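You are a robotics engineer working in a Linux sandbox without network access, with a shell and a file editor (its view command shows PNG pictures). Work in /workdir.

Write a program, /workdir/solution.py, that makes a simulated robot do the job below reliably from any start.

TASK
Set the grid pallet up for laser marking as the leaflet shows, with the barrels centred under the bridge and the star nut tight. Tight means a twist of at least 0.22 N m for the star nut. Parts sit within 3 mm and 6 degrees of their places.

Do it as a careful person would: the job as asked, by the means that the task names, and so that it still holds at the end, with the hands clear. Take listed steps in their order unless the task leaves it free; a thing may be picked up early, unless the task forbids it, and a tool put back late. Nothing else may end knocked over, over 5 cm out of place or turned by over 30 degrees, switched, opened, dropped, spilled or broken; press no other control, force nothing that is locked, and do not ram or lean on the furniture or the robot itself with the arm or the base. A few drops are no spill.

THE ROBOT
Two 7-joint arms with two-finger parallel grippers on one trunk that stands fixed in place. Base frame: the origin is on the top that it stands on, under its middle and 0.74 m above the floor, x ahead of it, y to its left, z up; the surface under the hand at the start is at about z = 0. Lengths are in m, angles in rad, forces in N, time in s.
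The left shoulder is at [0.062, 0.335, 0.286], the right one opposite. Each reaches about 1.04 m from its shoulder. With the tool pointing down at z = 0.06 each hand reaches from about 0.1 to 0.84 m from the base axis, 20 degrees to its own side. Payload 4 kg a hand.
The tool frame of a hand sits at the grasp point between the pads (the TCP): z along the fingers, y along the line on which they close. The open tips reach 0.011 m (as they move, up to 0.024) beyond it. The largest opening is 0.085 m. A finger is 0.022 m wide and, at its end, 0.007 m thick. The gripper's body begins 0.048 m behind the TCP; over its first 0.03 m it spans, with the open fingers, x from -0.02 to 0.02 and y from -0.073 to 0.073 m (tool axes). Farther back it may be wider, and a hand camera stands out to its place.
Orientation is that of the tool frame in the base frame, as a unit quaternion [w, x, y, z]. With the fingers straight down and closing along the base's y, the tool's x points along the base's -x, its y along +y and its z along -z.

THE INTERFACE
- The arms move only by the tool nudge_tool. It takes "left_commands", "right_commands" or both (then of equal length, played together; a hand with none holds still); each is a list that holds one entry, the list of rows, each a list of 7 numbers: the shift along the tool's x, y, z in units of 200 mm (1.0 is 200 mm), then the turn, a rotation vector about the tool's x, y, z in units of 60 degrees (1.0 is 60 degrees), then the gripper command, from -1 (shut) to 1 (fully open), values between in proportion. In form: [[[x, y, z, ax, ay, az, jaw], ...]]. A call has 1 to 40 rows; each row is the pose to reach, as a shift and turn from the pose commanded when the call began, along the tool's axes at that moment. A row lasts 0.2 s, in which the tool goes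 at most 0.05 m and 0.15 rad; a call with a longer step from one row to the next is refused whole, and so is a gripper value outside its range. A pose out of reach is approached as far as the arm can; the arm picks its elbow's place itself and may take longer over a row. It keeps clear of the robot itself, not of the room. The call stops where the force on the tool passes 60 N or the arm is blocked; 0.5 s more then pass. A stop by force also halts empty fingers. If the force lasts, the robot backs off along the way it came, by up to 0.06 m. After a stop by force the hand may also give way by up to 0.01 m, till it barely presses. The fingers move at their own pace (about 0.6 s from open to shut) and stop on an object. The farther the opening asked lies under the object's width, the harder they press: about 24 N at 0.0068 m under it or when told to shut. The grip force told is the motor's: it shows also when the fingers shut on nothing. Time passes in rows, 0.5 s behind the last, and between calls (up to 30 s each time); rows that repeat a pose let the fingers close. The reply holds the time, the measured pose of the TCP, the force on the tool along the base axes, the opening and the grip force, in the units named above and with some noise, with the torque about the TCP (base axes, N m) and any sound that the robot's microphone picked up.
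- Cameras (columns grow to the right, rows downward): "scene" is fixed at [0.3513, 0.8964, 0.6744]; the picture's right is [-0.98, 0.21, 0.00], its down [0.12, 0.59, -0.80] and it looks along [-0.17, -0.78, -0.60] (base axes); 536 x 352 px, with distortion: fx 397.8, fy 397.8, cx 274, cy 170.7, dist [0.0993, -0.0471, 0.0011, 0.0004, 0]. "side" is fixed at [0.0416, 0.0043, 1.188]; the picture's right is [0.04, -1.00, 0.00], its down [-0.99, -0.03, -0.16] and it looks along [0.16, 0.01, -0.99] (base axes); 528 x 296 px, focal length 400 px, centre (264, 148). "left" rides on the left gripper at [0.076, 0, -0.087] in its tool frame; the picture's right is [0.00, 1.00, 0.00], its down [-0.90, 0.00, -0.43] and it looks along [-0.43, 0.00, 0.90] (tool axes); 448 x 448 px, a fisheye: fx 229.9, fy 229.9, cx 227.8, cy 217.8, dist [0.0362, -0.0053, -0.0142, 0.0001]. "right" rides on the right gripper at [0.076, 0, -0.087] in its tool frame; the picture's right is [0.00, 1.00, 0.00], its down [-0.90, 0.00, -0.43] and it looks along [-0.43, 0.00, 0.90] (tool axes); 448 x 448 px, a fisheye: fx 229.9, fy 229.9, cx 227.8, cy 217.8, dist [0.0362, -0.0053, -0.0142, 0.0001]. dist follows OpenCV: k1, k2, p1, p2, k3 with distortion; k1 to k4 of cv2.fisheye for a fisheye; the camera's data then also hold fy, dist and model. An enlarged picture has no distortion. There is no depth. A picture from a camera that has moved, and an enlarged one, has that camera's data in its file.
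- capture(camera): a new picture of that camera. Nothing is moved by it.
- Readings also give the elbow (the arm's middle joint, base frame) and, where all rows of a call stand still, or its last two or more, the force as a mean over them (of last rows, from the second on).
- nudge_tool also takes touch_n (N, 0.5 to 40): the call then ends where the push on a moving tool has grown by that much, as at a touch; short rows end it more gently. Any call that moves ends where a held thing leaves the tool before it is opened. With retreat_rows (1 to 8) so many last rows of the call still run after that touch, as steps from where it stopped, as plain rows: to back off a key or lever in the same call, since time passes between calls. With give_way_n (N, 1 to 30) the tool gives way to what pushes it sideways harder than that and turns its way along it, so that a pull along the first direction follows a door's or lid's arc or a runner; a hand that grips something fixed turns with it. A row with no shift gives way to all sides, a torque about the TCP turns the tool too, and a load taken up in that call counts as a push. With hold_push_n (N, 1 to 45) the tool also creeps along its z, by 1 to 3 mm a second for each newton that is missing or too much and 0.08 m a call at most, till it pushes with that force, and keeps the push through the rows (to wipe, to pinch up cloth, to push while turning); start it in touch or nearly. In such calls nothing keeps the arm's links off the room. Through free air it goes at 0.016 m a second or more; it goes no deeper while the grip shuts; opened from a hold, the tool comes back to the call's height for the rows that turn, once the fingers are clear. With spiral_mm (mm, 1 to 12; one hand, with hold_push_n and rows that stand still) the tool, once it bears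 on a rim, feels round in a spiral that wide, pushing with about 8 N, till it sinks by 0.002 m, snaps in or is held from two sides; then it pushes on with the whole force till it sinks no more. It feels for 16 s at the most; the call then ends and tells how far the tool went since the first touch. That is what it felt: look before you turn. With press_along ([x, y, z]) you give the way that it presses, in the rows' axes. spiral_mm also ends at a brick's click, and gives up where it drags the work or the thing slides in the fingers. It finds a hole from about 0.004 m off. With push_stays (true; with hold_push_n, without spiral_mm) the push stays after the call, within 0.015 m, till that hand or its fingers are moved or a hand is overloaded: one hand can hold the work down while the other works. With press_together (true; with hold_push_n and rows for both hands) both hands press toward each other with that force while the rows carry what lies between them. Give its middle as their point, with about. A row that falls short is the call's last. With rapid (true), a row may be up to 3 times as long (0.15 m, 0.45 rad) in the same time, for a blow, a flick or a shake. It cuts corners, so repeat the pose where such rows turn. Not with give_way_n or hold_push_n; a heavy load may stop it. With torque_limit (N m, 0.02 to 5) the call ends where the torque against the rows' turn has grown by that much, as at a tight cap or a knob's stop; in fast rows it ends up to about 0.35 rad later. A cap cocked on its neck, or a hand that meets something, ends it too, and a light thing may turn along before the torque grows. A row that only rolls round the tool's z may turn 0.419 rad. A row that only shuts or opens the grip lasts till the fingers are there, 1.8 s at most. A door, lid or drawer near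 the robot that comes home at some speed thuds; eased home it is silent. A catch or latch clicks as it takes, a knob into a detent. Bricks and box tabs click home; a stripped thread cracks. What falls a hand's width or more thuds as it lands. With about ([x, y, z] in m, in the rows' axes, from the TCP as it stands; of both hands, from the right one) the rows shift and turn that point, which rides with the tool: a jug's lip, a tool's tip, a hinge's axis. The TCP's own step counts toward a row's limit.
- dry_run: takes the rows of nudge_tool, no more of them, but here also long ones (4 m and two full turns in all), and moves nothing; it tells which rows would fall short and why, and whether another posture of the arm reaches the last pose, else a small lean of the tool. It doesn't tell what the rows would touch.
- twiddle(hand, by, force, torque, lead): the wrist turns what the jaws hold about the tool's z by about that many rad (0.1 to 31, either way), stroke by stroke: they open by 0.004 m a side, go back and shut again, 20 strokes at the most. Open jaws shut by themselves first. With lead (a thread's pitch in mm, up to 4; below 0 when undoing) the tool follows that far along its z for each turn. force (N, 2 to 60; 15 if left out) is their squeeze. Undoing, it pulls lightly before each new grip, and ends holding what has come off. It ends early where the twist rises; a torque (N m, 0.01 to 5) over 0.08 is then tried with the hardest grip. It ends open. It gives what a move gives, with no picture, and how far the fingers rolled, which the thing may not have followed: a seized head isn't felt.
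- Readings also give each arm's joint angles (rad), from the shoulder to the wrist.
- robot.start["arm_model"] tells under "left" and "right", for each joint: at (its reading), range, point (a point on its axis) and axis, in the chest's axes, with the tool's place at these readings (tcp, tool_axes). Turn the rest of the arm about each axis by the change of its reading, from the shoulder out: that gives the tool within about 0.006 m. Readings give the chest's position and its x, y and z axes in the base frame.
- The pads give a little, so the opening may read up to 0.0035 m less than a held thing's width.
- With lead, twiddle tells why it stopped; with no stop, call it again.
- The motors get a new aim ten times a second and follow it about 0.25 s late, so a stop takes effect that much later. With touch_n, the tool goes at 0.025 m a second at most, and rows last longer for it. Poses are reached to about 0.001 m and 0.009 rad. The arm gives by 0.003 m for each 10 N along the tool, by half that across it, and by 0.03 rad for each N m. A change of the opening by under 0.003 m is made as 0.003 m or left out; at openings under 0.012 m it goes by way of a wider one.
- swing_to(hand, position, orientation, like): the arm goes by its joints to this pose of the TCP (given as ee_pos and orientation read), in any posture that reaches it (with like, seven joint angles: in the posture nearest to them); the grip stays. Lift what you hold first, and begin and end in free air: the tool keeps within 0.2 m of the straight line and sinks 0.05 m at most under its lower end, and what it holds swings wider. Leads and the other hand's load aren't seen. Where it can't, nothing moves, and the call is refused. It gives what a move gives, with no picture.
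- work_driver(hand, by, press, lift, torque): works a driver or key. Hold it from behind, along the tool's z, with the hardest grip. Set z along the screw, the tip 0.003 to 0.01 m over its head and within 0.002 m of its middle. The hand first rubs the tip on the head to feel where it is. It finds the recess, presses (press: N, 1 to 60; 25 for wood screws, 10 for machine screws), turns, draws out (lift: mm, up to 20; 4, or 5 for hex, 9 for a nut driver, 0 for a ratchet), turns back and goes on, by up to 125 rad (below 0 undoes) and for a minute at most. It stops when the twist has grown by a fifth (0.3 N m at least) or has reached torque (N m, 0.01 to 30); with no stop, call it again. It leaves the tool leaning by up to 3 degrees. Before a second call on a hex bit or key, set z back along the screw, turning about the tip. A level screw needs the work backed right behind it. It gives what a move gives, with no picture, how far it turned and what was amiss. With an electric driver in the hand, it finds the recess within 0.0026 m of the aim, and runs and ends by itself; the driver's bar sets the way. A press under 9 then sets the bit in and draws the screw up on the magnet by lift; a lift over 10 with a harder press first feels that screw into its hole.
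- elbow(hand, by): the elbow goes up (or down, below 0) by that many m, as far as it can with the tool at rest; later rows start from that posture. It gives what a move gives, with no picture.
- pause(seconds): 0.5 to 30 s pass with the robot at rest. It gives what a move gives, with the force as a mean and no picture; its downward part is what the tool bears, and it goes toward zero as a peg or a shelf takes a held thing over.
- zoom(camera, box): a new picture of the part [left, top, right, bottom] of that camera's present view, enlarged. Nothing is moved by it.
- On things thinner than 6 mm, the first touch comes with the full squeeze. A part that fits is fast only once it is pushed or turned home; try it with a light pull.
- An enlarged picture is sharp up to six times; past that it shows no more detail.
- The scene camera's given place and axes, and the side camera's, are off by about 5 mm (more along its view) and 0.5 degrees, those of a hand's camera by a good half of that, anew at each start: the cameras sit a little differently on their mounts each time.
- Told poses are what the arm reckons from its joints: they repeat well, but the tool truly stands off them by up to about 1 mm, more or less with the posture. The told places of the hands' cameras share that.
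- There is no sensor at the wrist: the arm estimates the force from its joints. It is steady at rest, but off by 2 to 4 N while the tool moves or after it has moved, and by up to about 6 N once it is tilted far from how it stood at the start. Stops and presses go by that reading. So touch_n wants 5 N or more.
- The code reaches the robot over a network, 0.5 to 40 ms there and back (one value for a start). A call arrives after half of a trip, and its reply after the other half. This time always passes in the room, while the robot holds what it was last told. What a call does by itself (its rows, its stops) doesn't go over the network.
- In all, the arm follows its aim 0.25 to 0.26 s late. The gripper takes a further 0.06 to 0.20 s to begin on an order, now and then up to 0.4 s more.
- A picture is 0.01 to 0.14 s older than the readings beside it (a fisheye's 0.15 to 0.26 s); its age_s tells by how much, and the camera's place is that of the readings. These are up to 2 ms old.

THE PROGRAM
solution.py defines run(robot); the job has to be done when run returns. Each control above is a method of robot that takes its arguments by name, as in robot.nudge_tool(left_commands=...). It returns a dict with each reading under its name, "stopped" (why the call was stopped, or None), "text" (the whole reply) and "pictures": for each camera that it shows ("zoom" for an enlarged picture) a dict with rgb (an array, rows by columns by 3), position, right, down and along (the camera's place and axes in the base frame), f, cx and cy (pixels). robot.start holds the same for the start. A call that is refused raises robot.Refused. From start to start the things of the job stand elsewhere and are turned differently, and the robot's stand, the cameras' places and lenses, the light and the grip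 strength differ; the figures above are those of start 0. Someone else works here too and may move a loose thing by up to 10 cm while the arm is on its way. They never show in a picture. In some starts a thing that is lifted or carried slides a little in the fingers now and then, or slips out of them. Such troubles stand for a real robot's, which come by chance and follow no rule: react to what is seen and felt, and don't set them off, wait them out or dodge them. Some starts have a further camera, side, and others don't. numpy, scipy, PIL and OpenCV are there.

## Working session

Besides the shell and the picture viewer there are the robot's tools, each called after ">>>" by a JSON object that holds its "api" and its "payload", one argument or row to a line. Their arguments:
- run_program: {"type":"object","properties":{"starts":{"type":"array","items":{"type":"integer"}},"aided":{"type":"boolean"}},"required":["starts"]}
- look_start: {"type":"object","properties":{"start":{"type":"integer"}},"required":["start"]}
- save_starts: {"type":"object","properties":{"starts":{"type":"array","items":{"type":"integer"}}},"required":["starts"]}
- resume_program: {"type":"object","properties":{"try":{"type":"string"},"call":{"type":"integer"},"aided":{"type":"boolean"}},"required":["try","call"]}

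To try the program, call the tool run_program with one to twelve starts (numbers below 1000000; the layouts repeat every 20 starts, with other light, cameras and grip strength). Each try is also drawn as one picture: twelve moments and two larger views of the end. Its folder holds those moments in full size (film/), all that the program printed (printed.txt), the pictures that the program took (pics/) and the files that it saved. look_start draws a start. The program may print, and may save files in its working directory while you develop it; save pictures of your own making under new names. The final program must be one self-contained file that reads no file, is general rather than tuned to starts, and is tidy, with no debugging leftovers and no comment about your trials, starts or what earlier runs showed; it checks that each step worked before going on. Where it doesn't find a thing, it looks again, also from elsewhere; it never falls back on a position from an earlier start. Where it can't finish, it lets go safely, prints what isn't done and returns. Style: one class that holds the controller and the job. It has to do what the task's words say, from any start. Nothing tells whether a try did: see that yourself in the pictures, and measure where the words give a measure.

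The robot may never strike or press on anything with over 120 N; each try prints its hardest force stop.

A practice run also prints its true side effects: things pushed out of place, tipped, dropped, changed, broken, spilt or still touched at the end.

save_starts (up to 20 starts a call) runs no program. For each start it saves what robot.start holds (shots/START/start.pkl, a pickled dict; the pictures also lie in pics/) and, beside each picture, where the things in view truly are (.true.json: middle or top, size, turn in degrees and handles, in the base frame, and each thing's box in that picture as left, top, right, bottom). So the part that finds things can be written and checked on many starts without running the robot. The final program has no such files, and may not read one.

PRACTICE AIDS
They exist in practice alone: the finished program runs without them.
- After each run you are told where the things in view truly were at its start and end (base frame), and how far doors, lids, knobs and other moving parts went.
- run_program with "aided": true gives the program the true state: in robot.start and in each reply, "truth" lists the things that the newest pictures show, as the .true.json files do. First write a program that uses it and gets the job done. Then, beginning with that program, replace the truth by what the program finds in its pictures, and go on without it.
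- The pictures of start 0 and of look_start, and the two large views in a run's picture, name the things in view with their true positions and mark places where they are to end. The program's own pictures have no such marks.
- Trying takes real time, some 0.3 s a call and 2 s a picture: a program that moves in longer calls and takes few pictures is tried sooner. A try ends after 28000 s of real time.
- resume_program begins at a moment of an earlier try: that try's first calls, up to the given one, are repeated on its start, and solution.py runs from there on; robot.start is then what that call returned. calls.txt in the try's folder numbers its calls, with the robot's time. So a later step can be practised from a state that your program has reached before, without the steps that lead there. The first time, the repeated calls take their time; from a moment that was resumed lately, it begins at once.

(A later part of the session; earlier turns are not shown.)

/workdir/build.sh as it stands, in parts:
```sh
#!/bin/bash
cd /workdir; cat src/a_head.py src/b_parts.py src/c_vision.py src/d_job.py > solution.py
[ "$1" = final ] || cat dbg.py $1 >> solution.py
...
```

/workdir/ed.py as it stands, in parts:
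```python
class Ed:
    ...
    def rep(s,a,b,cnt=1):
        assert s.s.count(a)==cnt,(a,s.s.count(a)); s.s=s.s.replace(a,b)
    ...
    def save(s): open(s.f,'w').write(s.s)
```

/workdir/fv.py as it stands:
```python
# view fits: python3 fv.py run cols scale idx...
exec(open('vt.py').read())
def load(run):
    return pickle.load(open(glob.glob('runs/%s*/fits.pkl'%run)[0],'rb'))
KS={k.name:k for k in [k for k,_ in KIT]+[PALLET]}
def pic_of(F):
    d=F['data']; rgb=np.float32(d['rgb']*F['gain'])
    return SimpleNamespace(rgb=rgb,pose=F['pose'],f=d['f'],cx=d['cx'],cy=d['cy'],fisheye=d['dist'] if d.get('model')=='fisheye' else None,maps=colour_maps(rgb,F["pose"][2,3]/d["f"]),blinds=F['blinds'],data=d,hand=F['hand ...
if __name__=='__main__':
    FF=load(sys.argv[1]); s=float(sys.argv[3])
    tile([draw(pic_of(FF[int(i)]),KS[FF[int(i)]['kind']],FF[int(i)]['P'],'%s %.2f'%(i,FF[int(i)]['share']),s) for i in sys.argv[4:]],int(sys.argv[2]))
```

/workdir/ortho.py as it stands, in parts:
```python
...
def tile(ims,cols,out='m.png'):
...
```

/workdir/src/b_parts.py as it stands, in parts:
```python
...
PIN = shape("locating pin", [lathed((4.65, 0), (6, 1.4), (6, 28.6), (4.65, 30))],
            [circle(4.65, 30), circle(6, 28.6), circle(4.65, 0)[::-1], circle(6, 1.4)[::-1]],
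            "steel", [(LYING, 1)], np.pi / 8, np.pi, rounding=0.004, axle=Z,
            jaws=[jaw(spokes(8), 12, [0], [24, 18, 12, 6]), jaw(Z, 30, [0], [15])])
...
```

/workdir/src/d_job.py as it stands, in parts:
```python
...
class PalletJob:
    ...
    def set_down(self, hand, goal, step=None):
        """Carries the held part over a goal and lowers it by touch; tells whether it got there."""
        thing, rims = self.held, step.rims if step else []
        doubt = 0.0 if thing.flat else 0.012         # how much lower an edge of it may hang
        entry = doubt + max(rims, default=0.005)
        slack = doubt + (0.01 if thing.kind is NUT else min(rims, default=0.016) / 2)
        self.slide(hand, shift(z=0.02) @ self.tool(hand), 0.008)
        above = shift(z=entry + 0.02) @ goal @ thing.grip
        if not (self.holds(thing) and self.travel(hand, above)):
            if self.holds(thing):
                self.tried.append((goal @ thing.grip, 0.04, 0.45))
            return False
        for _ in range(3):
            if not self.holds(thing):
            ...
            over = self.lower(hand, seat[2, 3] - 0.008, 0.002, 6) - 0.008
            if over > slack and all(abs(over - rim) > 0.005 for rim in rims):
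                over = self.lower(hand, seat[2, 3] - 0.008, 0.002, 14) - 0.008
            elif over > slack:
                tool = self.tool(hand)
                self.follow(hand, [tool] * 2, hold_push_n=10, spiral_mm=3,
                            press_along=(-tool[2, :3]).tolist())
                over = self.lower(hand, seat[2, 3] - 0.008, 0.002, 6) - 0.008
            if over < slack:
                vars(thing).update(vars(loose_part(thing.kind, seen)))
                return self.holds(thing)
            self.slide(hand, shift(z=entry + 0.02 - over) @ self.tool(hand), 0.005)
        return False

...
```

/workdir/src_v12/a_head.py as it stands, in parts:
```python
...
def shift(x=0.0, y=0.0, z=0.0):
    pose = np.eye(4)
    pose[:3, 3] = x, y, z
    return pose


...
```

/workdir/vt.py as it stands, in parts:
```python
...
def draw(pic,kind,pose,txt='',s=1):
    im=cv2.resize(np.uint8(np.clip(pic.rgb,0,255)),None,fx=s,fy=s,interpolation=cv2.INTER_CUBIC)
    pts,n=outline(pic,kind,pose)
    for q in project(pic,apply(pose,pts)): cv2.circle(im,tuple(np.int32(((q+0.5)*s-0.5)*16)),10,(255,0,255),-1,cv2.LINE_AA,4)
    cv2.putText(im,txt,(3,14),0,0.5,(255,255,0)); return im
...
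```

```bash
cd /workdir; awk '$1>120 && $1<640' runs/050_start193/log.txt | grep -v " Q \|before\|settle\|pallet\|lower left\|  fit#.* pin  share" | cut -c1-230 | head -70
```

```text
 121.6    nudge {'touch_n': 8} ->  [215.   54.9  42.2] F [1.8, -0.1, 1.0] w 32.0 
 125.0    jaws 0.0 -> 12.0 N 21.8
 127.4    nudge {} -> row 18 (right hand): the held thing left the tool [389.   69.4  83.3] F [1.3, 0.3, 0.9] w 0.0 
 131.3   TRAVEL right False [  0.8   0.4   1.2   4.6   0.4 -12.2] elbow z 0.57 off 0.13
 131.3 SLIP locating pin tool [389.   69.4  83.3]
 154.4    fit#15 ng pin x3 share 0.30 step [-5.  -3.8  0.4  3.5  6.3  0. ] [384.6  65.7  23.4] yaw 89.9 tilt 0.4| true [373.  71.  35.] yaw 163.0 tilt 0
 154.4    fit#19 ng pin x3 share 0.30 step [ 0.1 -0.1  0.   0.1 -0.1  0.8] [384.6  65.8  23.4] yaw 90.0 tilt 0.4| true [373.  71.  35.] yaw 163.0 tilt 0
 154.4 LOST locating pin at [389.6  69.5  23. ]
 168.1 SEEK#0 locating pin truth [([373, 71, 35], 163.0, 0), ([391, 188, 15], -19.0, 0), ([192, 260, 15], -96.0, 0), ([225, 164, 15], -63.0, 0)]
 182.0    locate#20 ng pin at [373.   69.4  35. ] share 0.65 [373.6  70.6  35.4] yaw -13.0 tilt 0.3| true [373.  71.  35.] yaw 163.0 tilt 0
 182.0    fit#24 ng pin x3 share 0.65 step [ 0.6  1.2  0.4  2.3  5.  -0. ] [373.6  70.6  35.4] yaw -11.3 tilt 0.3| true [373.  71.  35.] yaw 163.0 tilt 0
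 182.0    fit#28 ng pin x3 share 0.22 step [ -6.6  -5.8   0.1  -0.6   3.8 111.7] [364.4  69.6  26.1] yaw -167.9 tilt 90.2| true [373.  71.  35.] yaw 163.0 tilt 0
 182.0    sought pi[373  70  34] bl[494 376  14] ne[364 404  13] ta[ 290 -203
 182.0 REVIEW
 182.0   plan locating pin FINAL cost 0.3 left lean -0.00>0.00 w 12 open 32 grip [ 0.  0. 42.] q7 1.9 0.1 cpu 0.8
 194.0   plan locating pin FINAL cost 0.3 left lean -0.00>0.00 w 12 open 32 grip [-0. -0. 42.] q7 1.9 0.1 cpu 0.6
 196.7    nudge {'touch_n': 8} ->  [374.3  70.7  63.1] F [1.8, 2.0, 1.9] w 31.5 
 200.3    jaws 0.0 -> 12.0 N 22.1
 210.4    nudge {'touch_n': 6} -> row 11 (left hand): TOUCH [390.4  70.4  50.7] F [3.1, 1.6, 1.7] w 12.0 
 214.3    jaws 24.0 -> 23.5 N 0.0
 217.8 PUT locating pin tries 3
 217.8   plan locating pin FINAL cost 0.6 right lean -0.00>-0.00 w 12 open 32 grip [ 0.  0. 42.] q7 2.2 -0.1 cpu 0.7
 231.9   plan locating pin FINAL cost 0.3 right lean -0.00>-0.00 w 12 open 32 grip [-0.  0. 42.] q7 2.2 -0.1 cpu 0.6
 234.7    nudge {'touch_n': 8} ->  [224.  163.9  41.6] F [1.4, 0.6, 1.5] w 31.5 
 238.2    jaws 0.0 -> 12.0 N 21.7
 250.8    nudge {'touch_n': 6} -> row 12 (right hand): TOUCH [389.2 -49.7  50.6] F [2.3, 0.6, 2.4] w 12.0 
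 255.2    jaws 24.0 -> 24.0 N 0.0
 258.6 PUT locating pin tries 2
 258.6   plan locating pin FINAL cost 0.5 right lean -0.00>-0.00 w 12 open 32 grip [ 0.  0. 42.] q7 0.4 0.2 cpu 0.4
 263.9   plan locating pin FINAL cost 0.3 right lean -0.00>-0.00 w 12 open 32 grip [-0. -0. 42.] q7 0.4 0.2 cpu 0.3
 267.0    nudge {'touch_n': 8} ->  [191.9 259.5  41.5] F [1.4, 0.6, 2.2] w 32.0 
 270.2    jaws 0.0 -> 12.0 N 21.7
 284.3    nudge {'touch_n': 6} -> row 12 (right hand): TOUCH [309.5  30.2  49.5] F [1.5, 0.0, 3.0] w 12.0 
 288.3    jaws 24.0 -> 23.5 N 0.0
 292.2 PUT locating pin tries 2
 292.2   plan locating pin FINAL cost 2.4 left lean 0.12>0.12 w 12 open 32 grip [ 1.5  1.5 45.1] q7 -0.2 0.0 cpu 1.4
 303.6 LOST locating pin at [286. 384.  15.]
 319.2 SEEK#1 locating pin truth [([390, 70, 23], -94.0, 0), ([391, 188, 15], -19.0, 0), ([310, 30, 23], -107.0, 0), ([390, -50, 23], 38.0, 0)]
 344.6    locate#58 ng pin at [278. 264.  35.] share 0.15 [266.  259.    0.4] yaw 149.4 tilt 10.1| true [391. 188.  15.] yaw -19.0 tilt 0
 344.6    fit#62 ng pin x3 share 0.13 step [  4.4  -2.2  -0.9  -8.1 -19.6  -0. ] [282.4 261.8  34.1] yaw -11.2 tilt 1.2| true [391. 188.  15.] yaw -19.0 tilt 0
 344.6    fit#66 ng pin x3 share 0.21 step [ -4.4   4.8  -0.   -0.6   7.5 -12.8] [269.6 264.8  26. ] yaw -175.7 tilt 90.4| true [391. 188.  15.] yaw -19.0 tilt 0
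 382.3    locate#67 ng pin at [370. 206.  15.] share 0.28 [382.2 190.3  22.7] yaw 27.5 tilt 53.1| true [391. 188.  15.] yaw -19.0 tilt 0
 382.3    fit#71 ng pin x3 share 0.21 step [ 10.6 -12.4  -0.1   8.9   7.2  -0. ] [380.6 193.6  14.9] yaw -11.2 tilt 0.7| true [391. 188.  15.] yaw -19.0 tilt 0
 408.0    locate#72 ng pin at [286. 384.  15.] share 0.15 [265.2 404.9   4.8] yaw 106.9 tilt 40.1| true [391. 188.  15.] yaw -19.0 tilt 0
 408.0    fit#76 ng pin x3 share 0.18 step [ 10.3  -1.2  -0.4   1.4 -16.4   0. ] [288.3 392.8  34.6] yaw -11.3 tilt 0.9| true [391. 188.  15.] yaw -19.0 tilt 0
 432.1    locate#77 ng pin at [270. 424.  35.] share 0.14 [264.  410.6   0.1] yaw -22.1 tilt 12.4| true [391. 188.  15.] yaw -19.0 tilt 0
 432.1    fit#81 ng pin x3 share 0.15 step [ -3.8  -4.6  -0.2 -10.7 -12.1   0. ] [266.2 419.4  34.8] yaw -11.2 tilt 0.9| true [391. 188.  15.] yaw -19.0 tilt 0
 432.1    fit#85 ng pin x3 share 0.18 step [   4.8   10.3   -0.5    4.     1.5 -176.6] [278.8 416.3  25.5] yaw 105.9 tilt 90.2| true [391. 188.  15.] yaw -19.0 tilt 0
 459.7   TRAVEL right True [-0.4 -0.1 -0.8 -1.2  4.3  1.8] elbow z 0.52 off 0.22
 465.4   TRAVEL right True [-0.1 -0.3  0.  -5.7 -2.7  5.4] elbow z 0.45 off 0.32
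 466.4    locate#86 ng pin at [126. 342.  15.] share 0.00 [ 94.1 344.3  15.8] yaw 89.5 tilt 0.0| true [391. 188.  15.] yaw -19.0 tilt 0
 466.4    fit#90 ng pin x3 share 0.01 step [ -9.  -12.5  -0.2  -0.2  -0.7   0. ] [117.  329.5  14.8] yaw -11.2 tilt 0.0| true [391. 188.  15.] yaw -19.0 tilt 0
 466.4    sought bl[494 376  14] ne[364 404  13] ta[ 290 -203   15] nu[  74 -
 481.2   TRAVEL right True [ 0.8 -2.2 -1.9 -5.1  3.1 -5.5] elbow z 0.65 off 0.22
 502.4   TRAVEL right True [ 0.7  1.5  0.3  6.  -2.  -0. ] elbow z 0.64 off 0.20
 506.0   TRAVEL right True [ 0.8 -0.4  0.1 -3.1  3.2  3. ] elbow z 0.62 off 0.21
 509.6   TRAVEL right True [ 0.6 -0.3 -0.2 -3.9 -4.9 -2.3] elbow z 0.66 off 0.21
 515.8   TRAVEL right True [-0.   1.   2.1 -5.9 -5.8  6.1] elbow z 0.63 off 0.25
 516.8 SEEK#2 locating pin truth [([390, 70, 23], -94.0, 0), ([391, 188, 15], -19.0, 0), ([310, 30, 23], -107.0, 0), ([390, -50, 23], 38.0, 0)]
 525.0   TRAVEL right True [ 0.2 -1.1 -0.6  0.4 -2.8 -5.1] elbow z 0.48 off 0.38
 530.6   TRAVEL right True [-0.3 -0.1  0.   0.1  4.  -1.2] elbow z 0.59 off 0.24
 537.2    locate#91 ng pin at [ 332. -346.   35.] share 0.33 [ 310.1 -351.3   28.4] yaw 171.1 tilt 86.2| true [390. -50.  23.] yaw 38.0 tilt 0
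 537.2    fit#95 ng pin x3 share 0.24 step [-12.5  11.4   0.2   6.9  23.6  -0. ] [ 319.5 -334.6   35.2] yaw -11.2 tilt 1.4| true [390. -50.  23.] yaw 38.0 tilt 0
 537.2    fit#99 ng pin x3 share 0.26 step [-0.4 12.6  0.9 14.3 -5.2  0. ] [ 313.6 -335.4   35.9] yaw -11.3 tilt 0.9| true [390. -50.  23.] yaw 38.0 tilt 0
 555.0   TRAVEL right True [ 0.9  0.1  0.3 -6.1 -1.7 -3. ] elbow z 0.60 off 0.24
 560.6   TRAVEL right True [ 0.1 -0.2 -0.8 -0.7  5.6  5.3] elbow z 0.48 off 0.38
 561.6    locate#100 ng pin at [ 310.1 -351.3   28.4] share 0.25 [ 292.9 -350.6   28.3] yaw -123.8 tilt 91.1| true [390. -50.  23.] yaw 38.0 tilt 0
 561.6    fit#104 ng pin x3 share 0.28 step [-4.3 -0.3 -0.3 -0.2 -3.1 -5.7] [ 305.8 -351.7   28.1] yaw 170.6 tilt 86.4| true [390. -50.  23.] yaw 38.0 tilt 0
 577.0   TRAVEL right True [ 0.5 -0.1  0.7 -2.4  3.8  1.7] elbow z 0.64 off 0.24
 596.0    locate#105 ng pin at [392. 188.  15.] share 0.32 [381.2 190.3  23.5] yaw -11.3 tilt 59.8| true [391. 188.  15.] yaw -19.0 tilt 0
```

```bash
cd /workdir; awk '$1>596 && $1<690' runs/050_start193/log.txt | grep -v " Q \|before\|settle\|pallet\|lower left" | cut -c1-200 | head -24; grep -h "parts" runs/*start193/log.txt runs/*start253/log.txt runs/*start273/log.txt runs/*start233/log.txt runs/*start213/log.txt | cut -c1-250; python3 - <<'E'
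exec(open('fv.py').read().split("if __name__")[0])
FF=load('050_start193'); ims=[]
for i in (67,105):
    F=FF[i]
    for p in F['all']:
        ims.append(draw(pic_of(p),PIN,shift(0.391,0.188,0),'%d true'%(i),1))
F=FF[105]
for p in F['all']:
    q=pic_of(p); q.rgb=np.dstack([q.maps['steel']*255]*3); ims.append(draw(q,PIN,F['P'],'steel',1))
tile(ims,3)
E
cp m.png m1.png
```

```text
 612.5    fit#118 ng pin  share 0.65 step [ 0.  -0.2  0.1  0.4  0.4  0. ] [391.4 187.5  15.1] yaw -11.2 tilt 0.0| true [391. 188.  15.] yaw -19.0 tilt 0
 612.5    fit#119 ng pin  share 0.65 step [0.  0.  0.1 0.3 0.4 2. ] [391.4 187.5  15.1] yaw -11.1 tilt 0.1| true [391. 188.  15.] yaw -19.0 tilt 0
 612.5   plan locating pin FINAL cost 1.7 left lean 0.12>0.12 w 12 open 32 grip [ 0.8  2.  45.1] q7 -1.1 0.0 cpu 3.5
 618.0    nudge {'touch_n': 8} ->  [392.4 189.3  45.3] F [1.5, 3.6, -0.5] w 32.5 
 621.3    jaws 0.0 -> 12.0 N 21.7
 622.3    fit#120 ng pin  share 0.51 step [ 0.  -0.5  0.1  1.4 -0.1  0.1] [391.8 187.2  15.1] yaw -11.2 tilt 0.1| true [391. 188.  15.] yaw -19.0 tilt 0
 622.3    fit#121 ng pin  share 0.52 step [0.  0.1 0.2 0.4 1.3 1.5] [391.9 187.4  15.3] yaw -11.2 tilt 0.2| true [391. 188.  15.] yaw -19.0 tilt 0
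 628.7    fit#122 ng pin  share 0.61 step [0.2 0.2 0.1 0.3 2.9 0.1] [310.8 110.1  54.7] yaw -112.3 tilt 0.2| true [311. 111.  54.] yaw -121.0 tilt 0
 628.7    fit#123 ng pin  share 0.61 step [0.  0.  0.  0.  0.2 1.8] [310.8 110.1  54.8] yaw -112.2 tilt 0.2| true [311. 111.  54.] yaw -121.0 tilt 0
 632.3    nudge {'touch_n': 6} -> row 12 (left hand): TOUCH [311.5 108.4  54.5] F [4.5, 4.1, 0.8] w 11.5 
 636.4    jaws 24.0 -> 24.0 N 0.0
 639.6    fit#125 ng pin  share 0.59 step [-0.2  0.   0.   0.2 -0.1  0. ] [309.8 109.5  23.4] yaw -112.6 tilt 0.0| true [310. 110.  23.] yaw -122.0 tilt 0
 639.6    fit#126 ng pin  share 0.59 step [ 0.   0.   0.  -0.   0.2  0.8] [309.9 109.5  23.4] yaw -112.5 tilt 0.0| true [310. 110.  23.] yaw -122.0 tilt 0
 639.6 PUT locating pin tries 4
 639.6   harness plan 3.1
 645.4    fit#127  block  share 0.87 step [-1.1  0.8 -0.2  0.1  0.  41.5] [492.9 376.8  13.8] yaw -75.2 tilt 0.0| true [493. 377.  14.] yaw -75.0 tilt 0
 645.4    fit#128  block  share 0.88 step [-0.  -0.  -0.1  0.   0.1  0.1] [492.9 376.8  13.7] yaw -75.2 tilt 0.0| true [493. 377.  14.] yaw -75.0 tilt 0
 645.4    fit#129  block  share 0.42 step [  0.2  -2.5  -0.1  -0.2  -0.1 -10.9] [493.1 374.3  13.8] yaw -75.8 tilt 180.0| true [493. 377.  14.] yaw -75.0 tilt 0
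 645.4   harness plan 2.8
 648.6    nudge {'touch_n': 8} ->  [490.4 385.1  29.7] F [0.9, 3.7, 2.0] w 60.0 
 652.6    jaws 0.0 -> 40.0 N 21.7
 653.6    fit#130  block  share 0.89 step [-0.7 -0.1 -0.   0.   0.2 -1.5] [492.6 377.4  13.8] yaw -75.3 tilt 0.0| true [492. 377.  14.] yaw -75.0 tilt 0
 653.6    fit#131  block  share 0.90 step [-0.  -0.  -0.   0.   0.1 -1.4] [492.6 377.5  13.8] yaw -75.4 tilt 0.0| true [492. 377.  14.] yaw -75.0 tilt 0
 663.5    fit#132  block  share 0.92 step [-0.2 -0.1 -0.3 -0.6  1.3 -0.3] [520.3 306.3  98.6] yaw -47.7 tilt 90.0| true [519. 307.  98.] yaw 46.0 tilt 90
 102.0 parts bl[494 376  14] ne[366 404  13] ta[ 290 -203   15] nu[  74 -107   12] ba[ 290 -347   18] ba[ 290 -295   18] br[ 392 -357    9] pi[216  54  15] pi[226 164  15] pi[194 260  15] pi[ 90 388  15]
 101.5 parts bl[494 376  14] ne[364 404  13] ta[ 290 -203   15] nu[  74 -107   12] ba[ 290 -347   18] ba[ 290 -295   18] br[ 392 -357    9] pi[216  54  15] pi[226 164  15] pi[194 260  15] pi[286 384  15]
 101.4 parts bl[495 374  14] ne[367 402  13] ta[ 289 -205   15] nu[  73 -107   12] ba[ 291 -347   18] ba[ 291 -295   18] br[ 393 -357    9] pi[215  56  15] pi[225 164  15] pi[195 260  15] pi[391 186  15]
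  99.9 parts bl[494 375  14] ne[366 401  13] ta[ 290 -204   15] nu[  74 -108   12] ba[ 292 -348   18] ba[ 292 -294   18] br[ 394 -356    9] pi[216  55  15] pi[194 261  15] pi[226 163  15] pi[392 187  15]
 101.8 parts bl[493 376  14] ne[365 402  13] ta[ 291 -203   15] nu[  73 -107   12] ba[ 291 -345   18] ba[ 291 -293   18] br[ 395 -355    9] pi[215  56  15] pi[193 260  15] pi[225 164  15] pi[391 188  15]
 100.8 parts bl[495 374  14] ne[367 402  13] ta[ 291 -203   15] nu[  75 -107   12] ba[ 293 -347   18] ba[ 293 -295   18] br[ 395 -357    9] pi[217  56  15] pi[225 164  15] pi[193 260  15] pi[391 188  15]
 100.8 parts bl[495 376  14] ne[367 402  13] ta[ 291 -205   15] nu[  75 -107   12] ba[ 293 -347   18] ba[ 293 -295   18] br[ 395 -357    9] pi[217  54  15] pi[227 164  15] pi[193 260  15] pi[391 188  15]
```

View /workdir/m1.png

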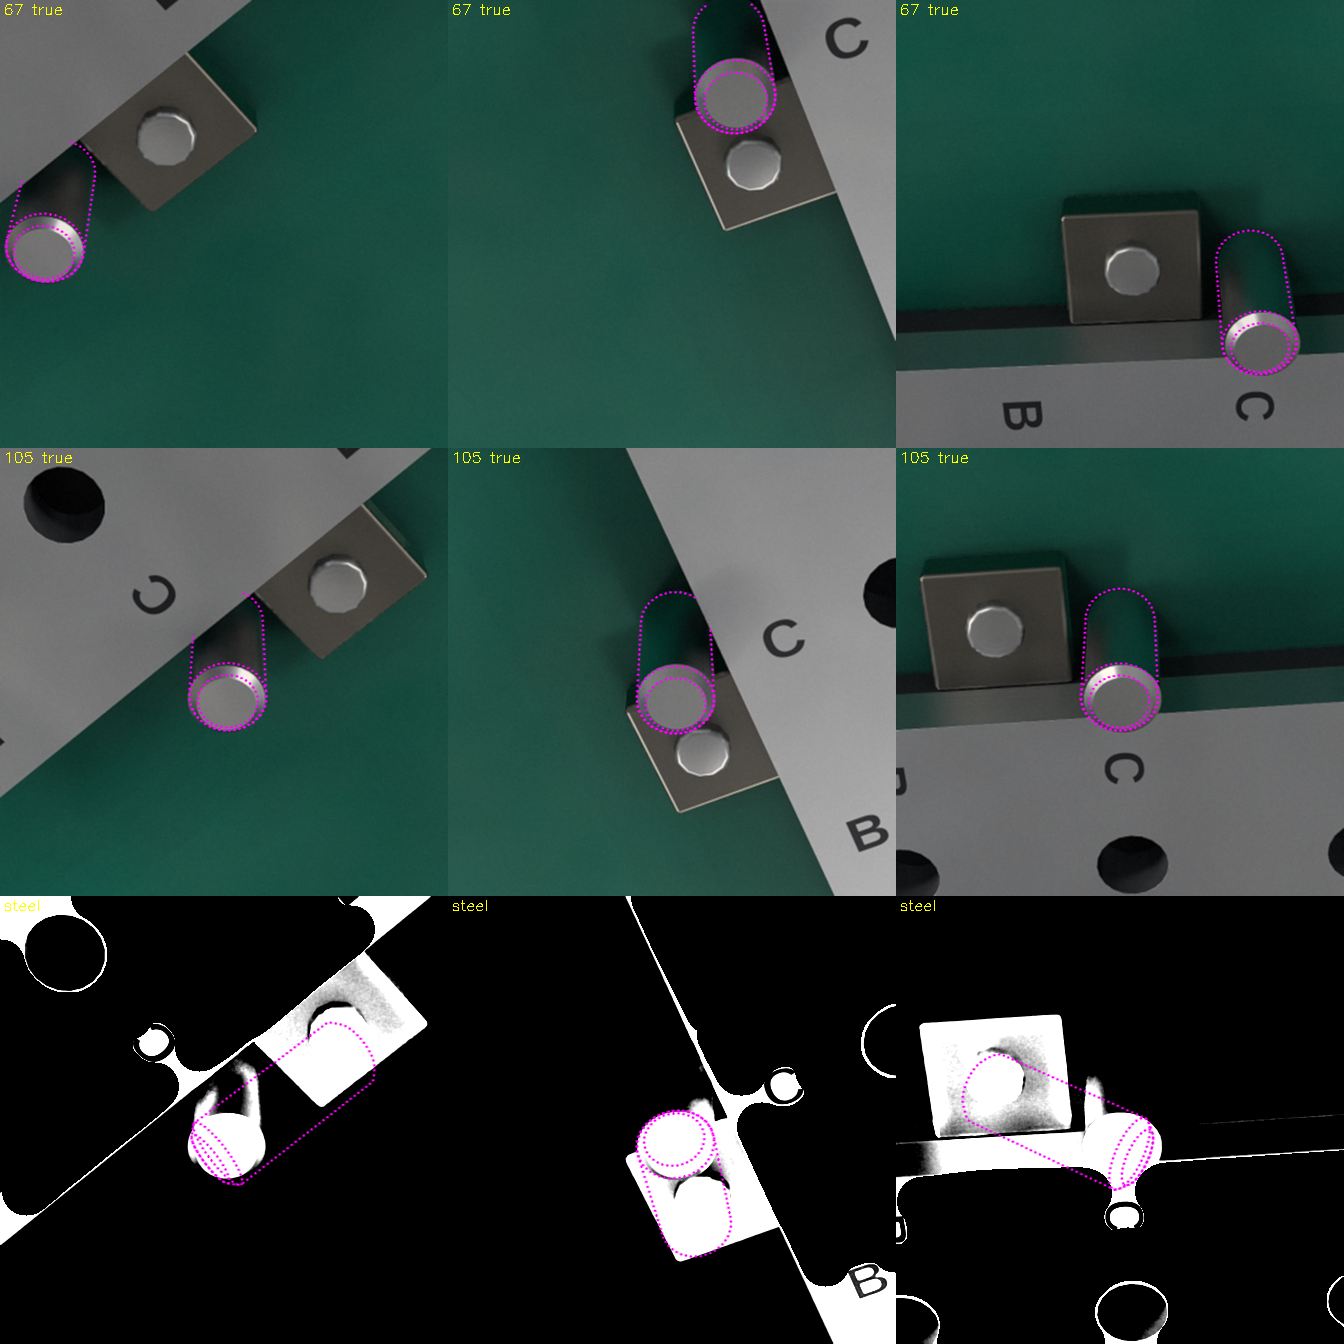

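```bash
cd /workdir; python3 - <<'E'
from ed import Ed
e=Ed('src/d_job.py')
e.rep('''        """Carries the held part over a goal and lowers it by touch; tells whether it got there."""
''','''        """Carries the held part over a goal and lowers it by touch; tells whether it got there.

        Without a step the goal is on the mat, where any touch will do.
        """
''')
e.rep("entry = doubt + max(rims, default=0.005)","entry = doubt + max(rims, default=0.005 if step else 0.03)")
e.rep('''            if over < slack:
                vars(thing)''','''            if over < slack or not step:
                vars(thing)''')
e.save()
E
./build.sh x_tumble.py; awk 'length>110' src/*.py
```

```text
1695 solution.py
```

>>> {"api": "run_program", "payload": {
  "starts": [191,189,198],
  "aided": true
}}

```text
start 191: the program ran to its end; ended at 3003 s after 1186 calls; force stops 0; side effects: none; picture: runs/051_start191/film.png
truly, at the start (base frame, m): locating pin middle [0.314, -0.009, 0.015], turned -31.0 degrees; locating pin middle [0.474, -0.129, 0.015], turned -158.0 degrees; locating pin middle [0.413, -0.026, 0.015], turned 75.0 degrees; locating pin middle [0.09, -0.085, 0.015], turned -83.0 degrees; sensor barrel middle [0.29, -0.547, 0.018], turned -90.0 degrees; sensor barrel middle [0.29, -0.599, 0.018], turned -90.0 degrees; plate nest middle [0.108, 0.19, 0.013], turned -96.0 degrees; vee block middle [0.5, 0.147, 0.014], turned -4.0 degrees; blank tag middle [0.29, -0.453, 0.016], turned -90.0 degrees; clamp bridge middle [0.417, -0.67, 0.01], turned 171.0 degrees; star nut middle [0.427, -0.474, 0.013], turned -89.0 degrees; leaflet middle [0.599, -0.195, 0.133], turned -89.0 degrees
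truly, at the end (base frame, m): locating pin middle [0.39, -0.18, 0.023], turned -3.0 degrees; sensor barrel middle [0.39, -0.21, 0.053], turned -90.0 degrees; sensor barrel middle [0.39, -0.27, 0.053], turned -90.0 degrees; plate nest middle [0.309, -0.18, 0.033], turned 90.0 degrees; vee block middle [0.389, -0.24, 0.034], turned 90.0 degrees; blank tag middle [0.31, -0.179, 0.044], turned 90.0 degrees; clamp bridge middle [0.42, -0.657, 0.047], turned -135.0 degrees; star nut middle [0.427, -0.474, 0.013], turned -89.0 degrees
Not done: harness gave up. Still to be set up: clamp bridge, star nut.

start 189: the program ran to its end; ended at 1471 s after 680 calls; force stops 0; side effects: none; picture: runs/051_start189/film.png
truly, at the start (base frame, m): locating pin middle [0.14, 0.352, 0.015], turned -58.0 degrees; locating pin middle [0.224, 0.116, 0.015], turned 49.0 degrees; locating pin middle [0.219, 0.231, 0.015], turned -36.0 degrees; locating pin middle [0.101, 0.197, 0.015], turned -116.0 degrees; sensor barrel middle [0.29, -0.347, 0.018], turned -90.0 degrees; sensor barrel middle [0.29, -0.399, 0.018], turned -90.0 degrees; plate nest middle [0.354, 0.217, 0.013], turned -71.0 degrees; vee block middle [0.391, 0.396, 0.014], turned -145.0 degrees; blank tag middle [0.29, -0.253, 0.016], turned -90.0 degrees; clamp bridge middle [0.349, -0.149, 0.011], turned -2.0 degrees; star nut middle [0.151, -0.138, 0.013], turned -136.0 degrees; leaflet middle [0.569, 0.066, 0.133], turned -92.0 degrees
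truly, at the end (base frame, m): sensor barrel middle [0.39, -0.009, 0.052], turned 90.0 degrees; sensor barrel middle [0.39, -0.069, 0.052], turned 90.0 degrees; plate nest middle [0.31, 0.019, 0.033], turned 90.0 degrees; vee block middle [0.391, -0.039, 0.034], turned 90.0 degrees; blank tag middle [0.311, 0.019, 0.044], turned -90.0 degrees; clamp bridge middle [0.39, -0.04, 0.061], turned -90.0 degrees; star nut middle [0.39, -0.04, 0.083], turned -30.0 degrees

start 198: the program ran to its end; ended at 1502 s after 691 calls; force stops 0; side effects: none; picture: runs/051_start198/film.png
truly, at the start (base frame, m): locating pin middle [0.215, 0.116, 0.015], turned 6.0 degrees; locating pin middle [0.256, 0.403, 0.015], turned 97.0 degrees; locating pin middle [0.323, 0.382, 0.015], turned 64.0 degrees; locating pin middle [0.475, -0.037, 0.015], turned -123.0 degrees; sensor barrel middle [0.29, -0.347, 0.018], turned -90.0 degrees; sensor barrel middle [0.29, -0.399, 0.018], turned -90.0 degrees; plate nest middle [0.345, 0.248, 0.013], turned 116.0 degrees; vee block middle [0.475, 0.298, 0.014], turned 74.0 degrees; blank tag middle [0.29, -0.253, 0.016], turned -90.0 degrees; clamp bridge middle [0.24, -0.025, 0.01], turned -111.0 degrees; star nut middle [0.205, -0.156, 0.013], turned 83.0 degrees; leaflet middle [0.622, -0.013, 0.133], turned -90.0 degrees
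truly, at the end (base frame, m): locating pin middle [0.39, 0.02, 0.023], turned 105.0 degrees; locating pin middle [0.31, -0.02, 0.023], turned -111.0 degrees; locating pin middle [0.39, -0.1, 0.023], turned -34.0 degrees; locating pin middle [0.31, 0.06, 0.023], turned -52.0 degrees; sensor barrel middle [0.39, -0.011, 0.052], turned -90.0 degrees; sensor barrel middle [0.39, -0.071, 0.052], turned -90.0 degrees; plate nest middle [0.309, 0.021, 0.033], turned -90.0 degrees; vee block middle [0.39, -0.041, 0.034], turned -90.0 degrees; blank tag middle [0.309, 0.021, 0.044], turned 90.0 degrees; clamp bridge middle [0.389, -0.041, 0.061], turned 90.0 degrees; star nut middle [0.39, -0.04, 0.083], turned -16.0 degrees
```

```bash
cd /workdir; cp -r src src_v13; python3 sm.py 051 | cut -c1-900; awk '$1>1000' runs/051_start191/log.txt | grep  "bridge\|plan\|LOST\|INJ\|NOPLAN" | grep -v "fit#.* x3\|fit#" | cut -c1-200 | tail -40
```

```text
051_start189 put 11 elb 0.33 t 1470.7 INJECT:blo@310 LOST:blo@310 loc.79 DET@340 STOP@485 TRAVEL:False@490 SLIP:blo@490 LOST:blo@506 loc.58 INJECT:nes@658 LOST:nes@658 loc.69 DET@687 INJECT:bri@1020 LOST:bri@1020 loc.77 DET@1049 
051_start191 put 9 elb 0.43 t 3003.1 SPIRAL@207 INJECT:blo@340 LOST:blo@340 loc.86 DET@381 INJECT:nes@592 LOST:nes@592 loc.66 DET@629 LOST:bri@929 loc.24 loc.25 INJECT:bri@983 loc.39 loc.41 loc.19 loc.01 loc.14 DET@1189 LOST:bri@1219 loc.32 loc.32 loc.32 loc.38 loc.05 DET@1384 LOST:bri@1410 loc.38 loc.06 loc.36 loc.31 loc.08 DET@1599 LOST:bri@1636 loc.03 loc.31 loc.14 loc.31 DET@1793 LOST:bri@1831 loc.31 loc.07 loc.32 loc.16 DET@1989 LOST:bri@2014 loc.06 loc.32 loc.18 loc.30 DET@2178 LOST:bri@2196 loc.33 loc.31 loc.30 loc.36 DET@2315 LOST:bri@2353 loc.31 loc.31 loc.33 loc.39 DET@2475 LOST:bri@2496 loc.31 loc.32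 loc.31 loc.36 DET@2614 LOST:bri@2637 loc.04 loc.05 loc.33 loc.30 loc.32 DET@2800 LOST:bri@2838 loc.05 loc.06 loc.32 loc.30 Not done: harness gave up. Still to be set up: clamp bridge, star nut.
051_start198 put 11 elb 0.35 t 1501.5 INJECT:blo@342 LOST:blo@342 loc.55 DET@372 STOP@519 TRAVEL:False@521 SLIP:nes@521 LOST:nes@523 loc.67 DRAG:nes@558 LOST:nes@558 loc.69 INJECT:nes@602 LOST:nes@602 loc.69 DET@645 STOP@753 TRAVEL:False@756 SLIP:tag@756 LOST:tag@757 loc.94 SPIRAL@826 INJECT:bri@1015 LOST:bri@1015 loc.02 DET@1071 
2143.3    locate#707 bridge at [344.4 -90.2  30. ] share 0.18 [324.6 -55.8 119.4] yaw -109.8 tilt 103.9| true [ 420. -657.   47.] yaw -135.0 tilt 90
2178.0    locate#716 bridge at [270.4  61.8  30. ] share 0.30 [263.6  85.8  24.8] yaw -89.9 tilt 179.3| true [ 420. -657.   47.] yaw -135.0 tilt 90
2178.0   plan clamp bridge DETOUR [393.3 109.7] cost 4.4 left lean 0.87>-0.70 w 10 open 30 grip [-13.8  17.9  14. ] q7 0.2 2.6 cpu 0.5
2196.6 LOST clamp bridge at [276.7 107.7  30. ]
2212.0 SEEK#9 clamp bridge truth [([420, -657, 47], -135.0, 90)]
2226.1    locate#735 bridge at [268.7 127.7  30. ] share 0.33 [263.9 109.   25.1] yaw 90.1 tilt 175.0| true [ 420. -657.   47.] yaw -135.0 tilt 90
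2258.3    locate#768 bridge at [278.  105.4  31. ] share 0.31 [264.1  94.5  25.2] yaw 90.1 tilt 173.9| true [ 420. -657.   47.] yaw -135.0 tilt 90
2285.9    locate#777 bridge at [276.7 107.7  30. ] share 0.30 [263.4  86.5  24.8] yaw -89.9 tilt 175.1| true [ 420. -657.   47.] yaw -135.0 tilt 90
2315.8    locate#794 bridge at [268.7  51.7  30. ] share 0.36 [264.5  72.9  26.2] yaw -89.8 tilt 162.7| true [ 420. -657.   47.] yaw -135.0 tilt 90
2315.8   plan clamp bridge DETOUR [390.5 103. ] cost 4.4 right lean -0.60>0.97 w 10 open 30 grip [10.2 20.  14. ] q7 2.8 0.2 cpu 0.3
2344.5   plan clamp bridge DETOUR [390.5 103. ] cost 4.1 right lean -0.60>0.97 w 10 open 30 grip [10.2 20.  14. ] q7 2.9 0.2 cpu 0.2
2353.8 LOST clamp bridge at [271.6  99.2  30. ]
2376.7 SEEK#10 clamp bridge truth [([420, -657, 47], -135.0, 90)]
2390.8    locate#814 bridge at [269.6 125.2  30. ] share 0.31 [263.5 104.9  25. ] yaw 90.1 tilt 171.5| true [ 420. -657.   47.] yaw -135.0 tilt 90
2420.9    locate#839 bridge at [277.  105.2  30.6] share 0.31 [264.2  94.6  25.2] yaw -89.9 tilt 176.4| true [ 420. -657.   47.] yaw -135.0 tilt 90
2448.2    locate#848 bridge at [271.6  99.2  30. ] share 0.33 [264.1 105.9  25. ] yaw 90.1 tilt 179.3| true [ 420. -657.   47.] yaw -135.0 tilt 90
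2475.8    locate#857 bridge at [269.6  51.2  30. ] share 0.39 [264.5  73.5  26.7] yaw 90.1 tilt 161.8| true [ 420. -657.   47.] yaw -135.0 tilt 90
2475.8   plan clamp bridge DETOUR [393.3 109.7] cost 4.4 left lean 0.87>-0.70 w 10 open 30 grip [-13.8  17.9  14. ] q7 0.2 2.6 cpu 0.7
2496.7 LOST clamp bridge at [277.3 100.5  30. ]
2512.0 SEEK#11 clamp bridge truth [([420, -657, 47], -135.0, 90)]
2526.2    locate#876 bridge at [269.3 124.5  30. ] share 0.31 [263.6 104.8  25.1] yaw 90.0 tilt 172.5| true [ 420. -657.   47.] yaw -135.0 tilt 90
2558.1    locate#909 bridge at [278.  105.1  30.9] share 0.32 [264.2 106.3  25.3] yaw 90.0 tilt 175.1| true [ 420. -657.   47.] yaw -135.0 tilt 90
2585.2    locate#918 bridge at [277.3 100.5  30. ] share 0.31 [264.   78.6  25.2] yaw 90.1 tilt 175.4| true [ 420. -657.   47.] yaw -135.0 tilt 90
2614.4    locate#935 bridge at [269.3  50.5  30. ] share 0.36 [264.4  73.5  25.8] yaw 90.2 tilt 164.2| true [ 420. -657.   47.] yaw -135.0 tilt 90
2614.4   plan clamp bridge DETOUR [393.3  69.7] cost 5.0 left lean 0.87>-0.70 w 10 open 30 grip [-13.8  17.9  14. ] q7 0.2 2.6 cpu 0.6
2637.4 LOST clamp bridge at [276.1  61.8  30. ]
2653.1 SEEK#12 clamp bridge truth [([420, -657, 47], -135.0, 90)]
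2675.1    locate#954 bridge at [384.1 -90.2  30. ] share 0.04 [ 396.2 -136.1  132.2] yaw -65.7 tilt 91.0| true [ 420. -657.   47.] yaw -135.0 tilt 90
2701.9    locate#963 bridge at [344.1 -90.2  30. ] share 0.05 [ 371.3 -128.1  116.5] yaw -43.0 tilt 81.9| true [ 420. -657.   47.] yaw -135.0 tilt 90
2730.1    locate#972 bridge at [270.1 101.8  30. ] share 0.33 [263.5  94.4  25.3] yaw -90.0 tilt 172.4| true [ 420. -657.   47.] yaw -135.0 tilt 90
2770.7    locate#989 bridge at [276.1  61.8  30. ] share 0.30 [264.   86.4  25. ] yaw -89.9 tilt 177.0| true [ 420. -657.   47.] yaw -135.0 tilt 90
2800.2    locate#1006 bridge at [270.1 121.8  30. ] share 0.32 [263.3  96.   25.3] yaw -90.0 tilt 170.1| true [ 420. -657.   47.] yaw -135.0 tilt 90
2800.2   plan clamp bridge DETOUR [393.3  69.7] cost 5.0 left lean 0.87>-0.70 w 10 open 30 grip [-13.8  17.9  14. ] q7 0.2 2.6 cpu 0.7
2824.9   plan clamp bridge DETOUR [406.7  69.7] cost 4.2 right lean 0.60>-0.97 w 10 open 30 grip [10.2 20.  14. ] q7 -0.3 2.5 cpu 0.3
2838.8 LOST clamp bridge at [270.8  48.8  30. ]
2861.5 SEEK#13 clamp bridge truth [([420, -657, 47], -135.0, 90)]
2886.6    locate#1036 bridge at [382.8 -91.2  30. ] share 0.05 [ 387.4 -105.2  138.7] yaw 33.8 tilt 92.5| true [ 420. -657.   47.] yaw -135.0 tilt 90
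2913.6    locate#1045 bridge at [344.8 -91.2  30. ] share 0.06 [ 353.6 -130.8  127.4] yaw -90.0 tilt 96.4| true [ 420. -657.   47.] yaw -135.0 tilt 90
2940.3    locate#1054 bridge at [270.8 100.8  30. ] share 0.32 [263.2 100.2  25.2] yaw 90.0 tilt 169.6| true [ 420. -657.   47.] yaw -135.0 tilt 90
2983.4    locate#1087 bridge at [270.8  48.8  30. ] share 0.30 [264.   71.4  24.8] yaw 90.1 tilt 178.4| true [ 420. -657.   47.] yaw -135.0 tilt 90
```

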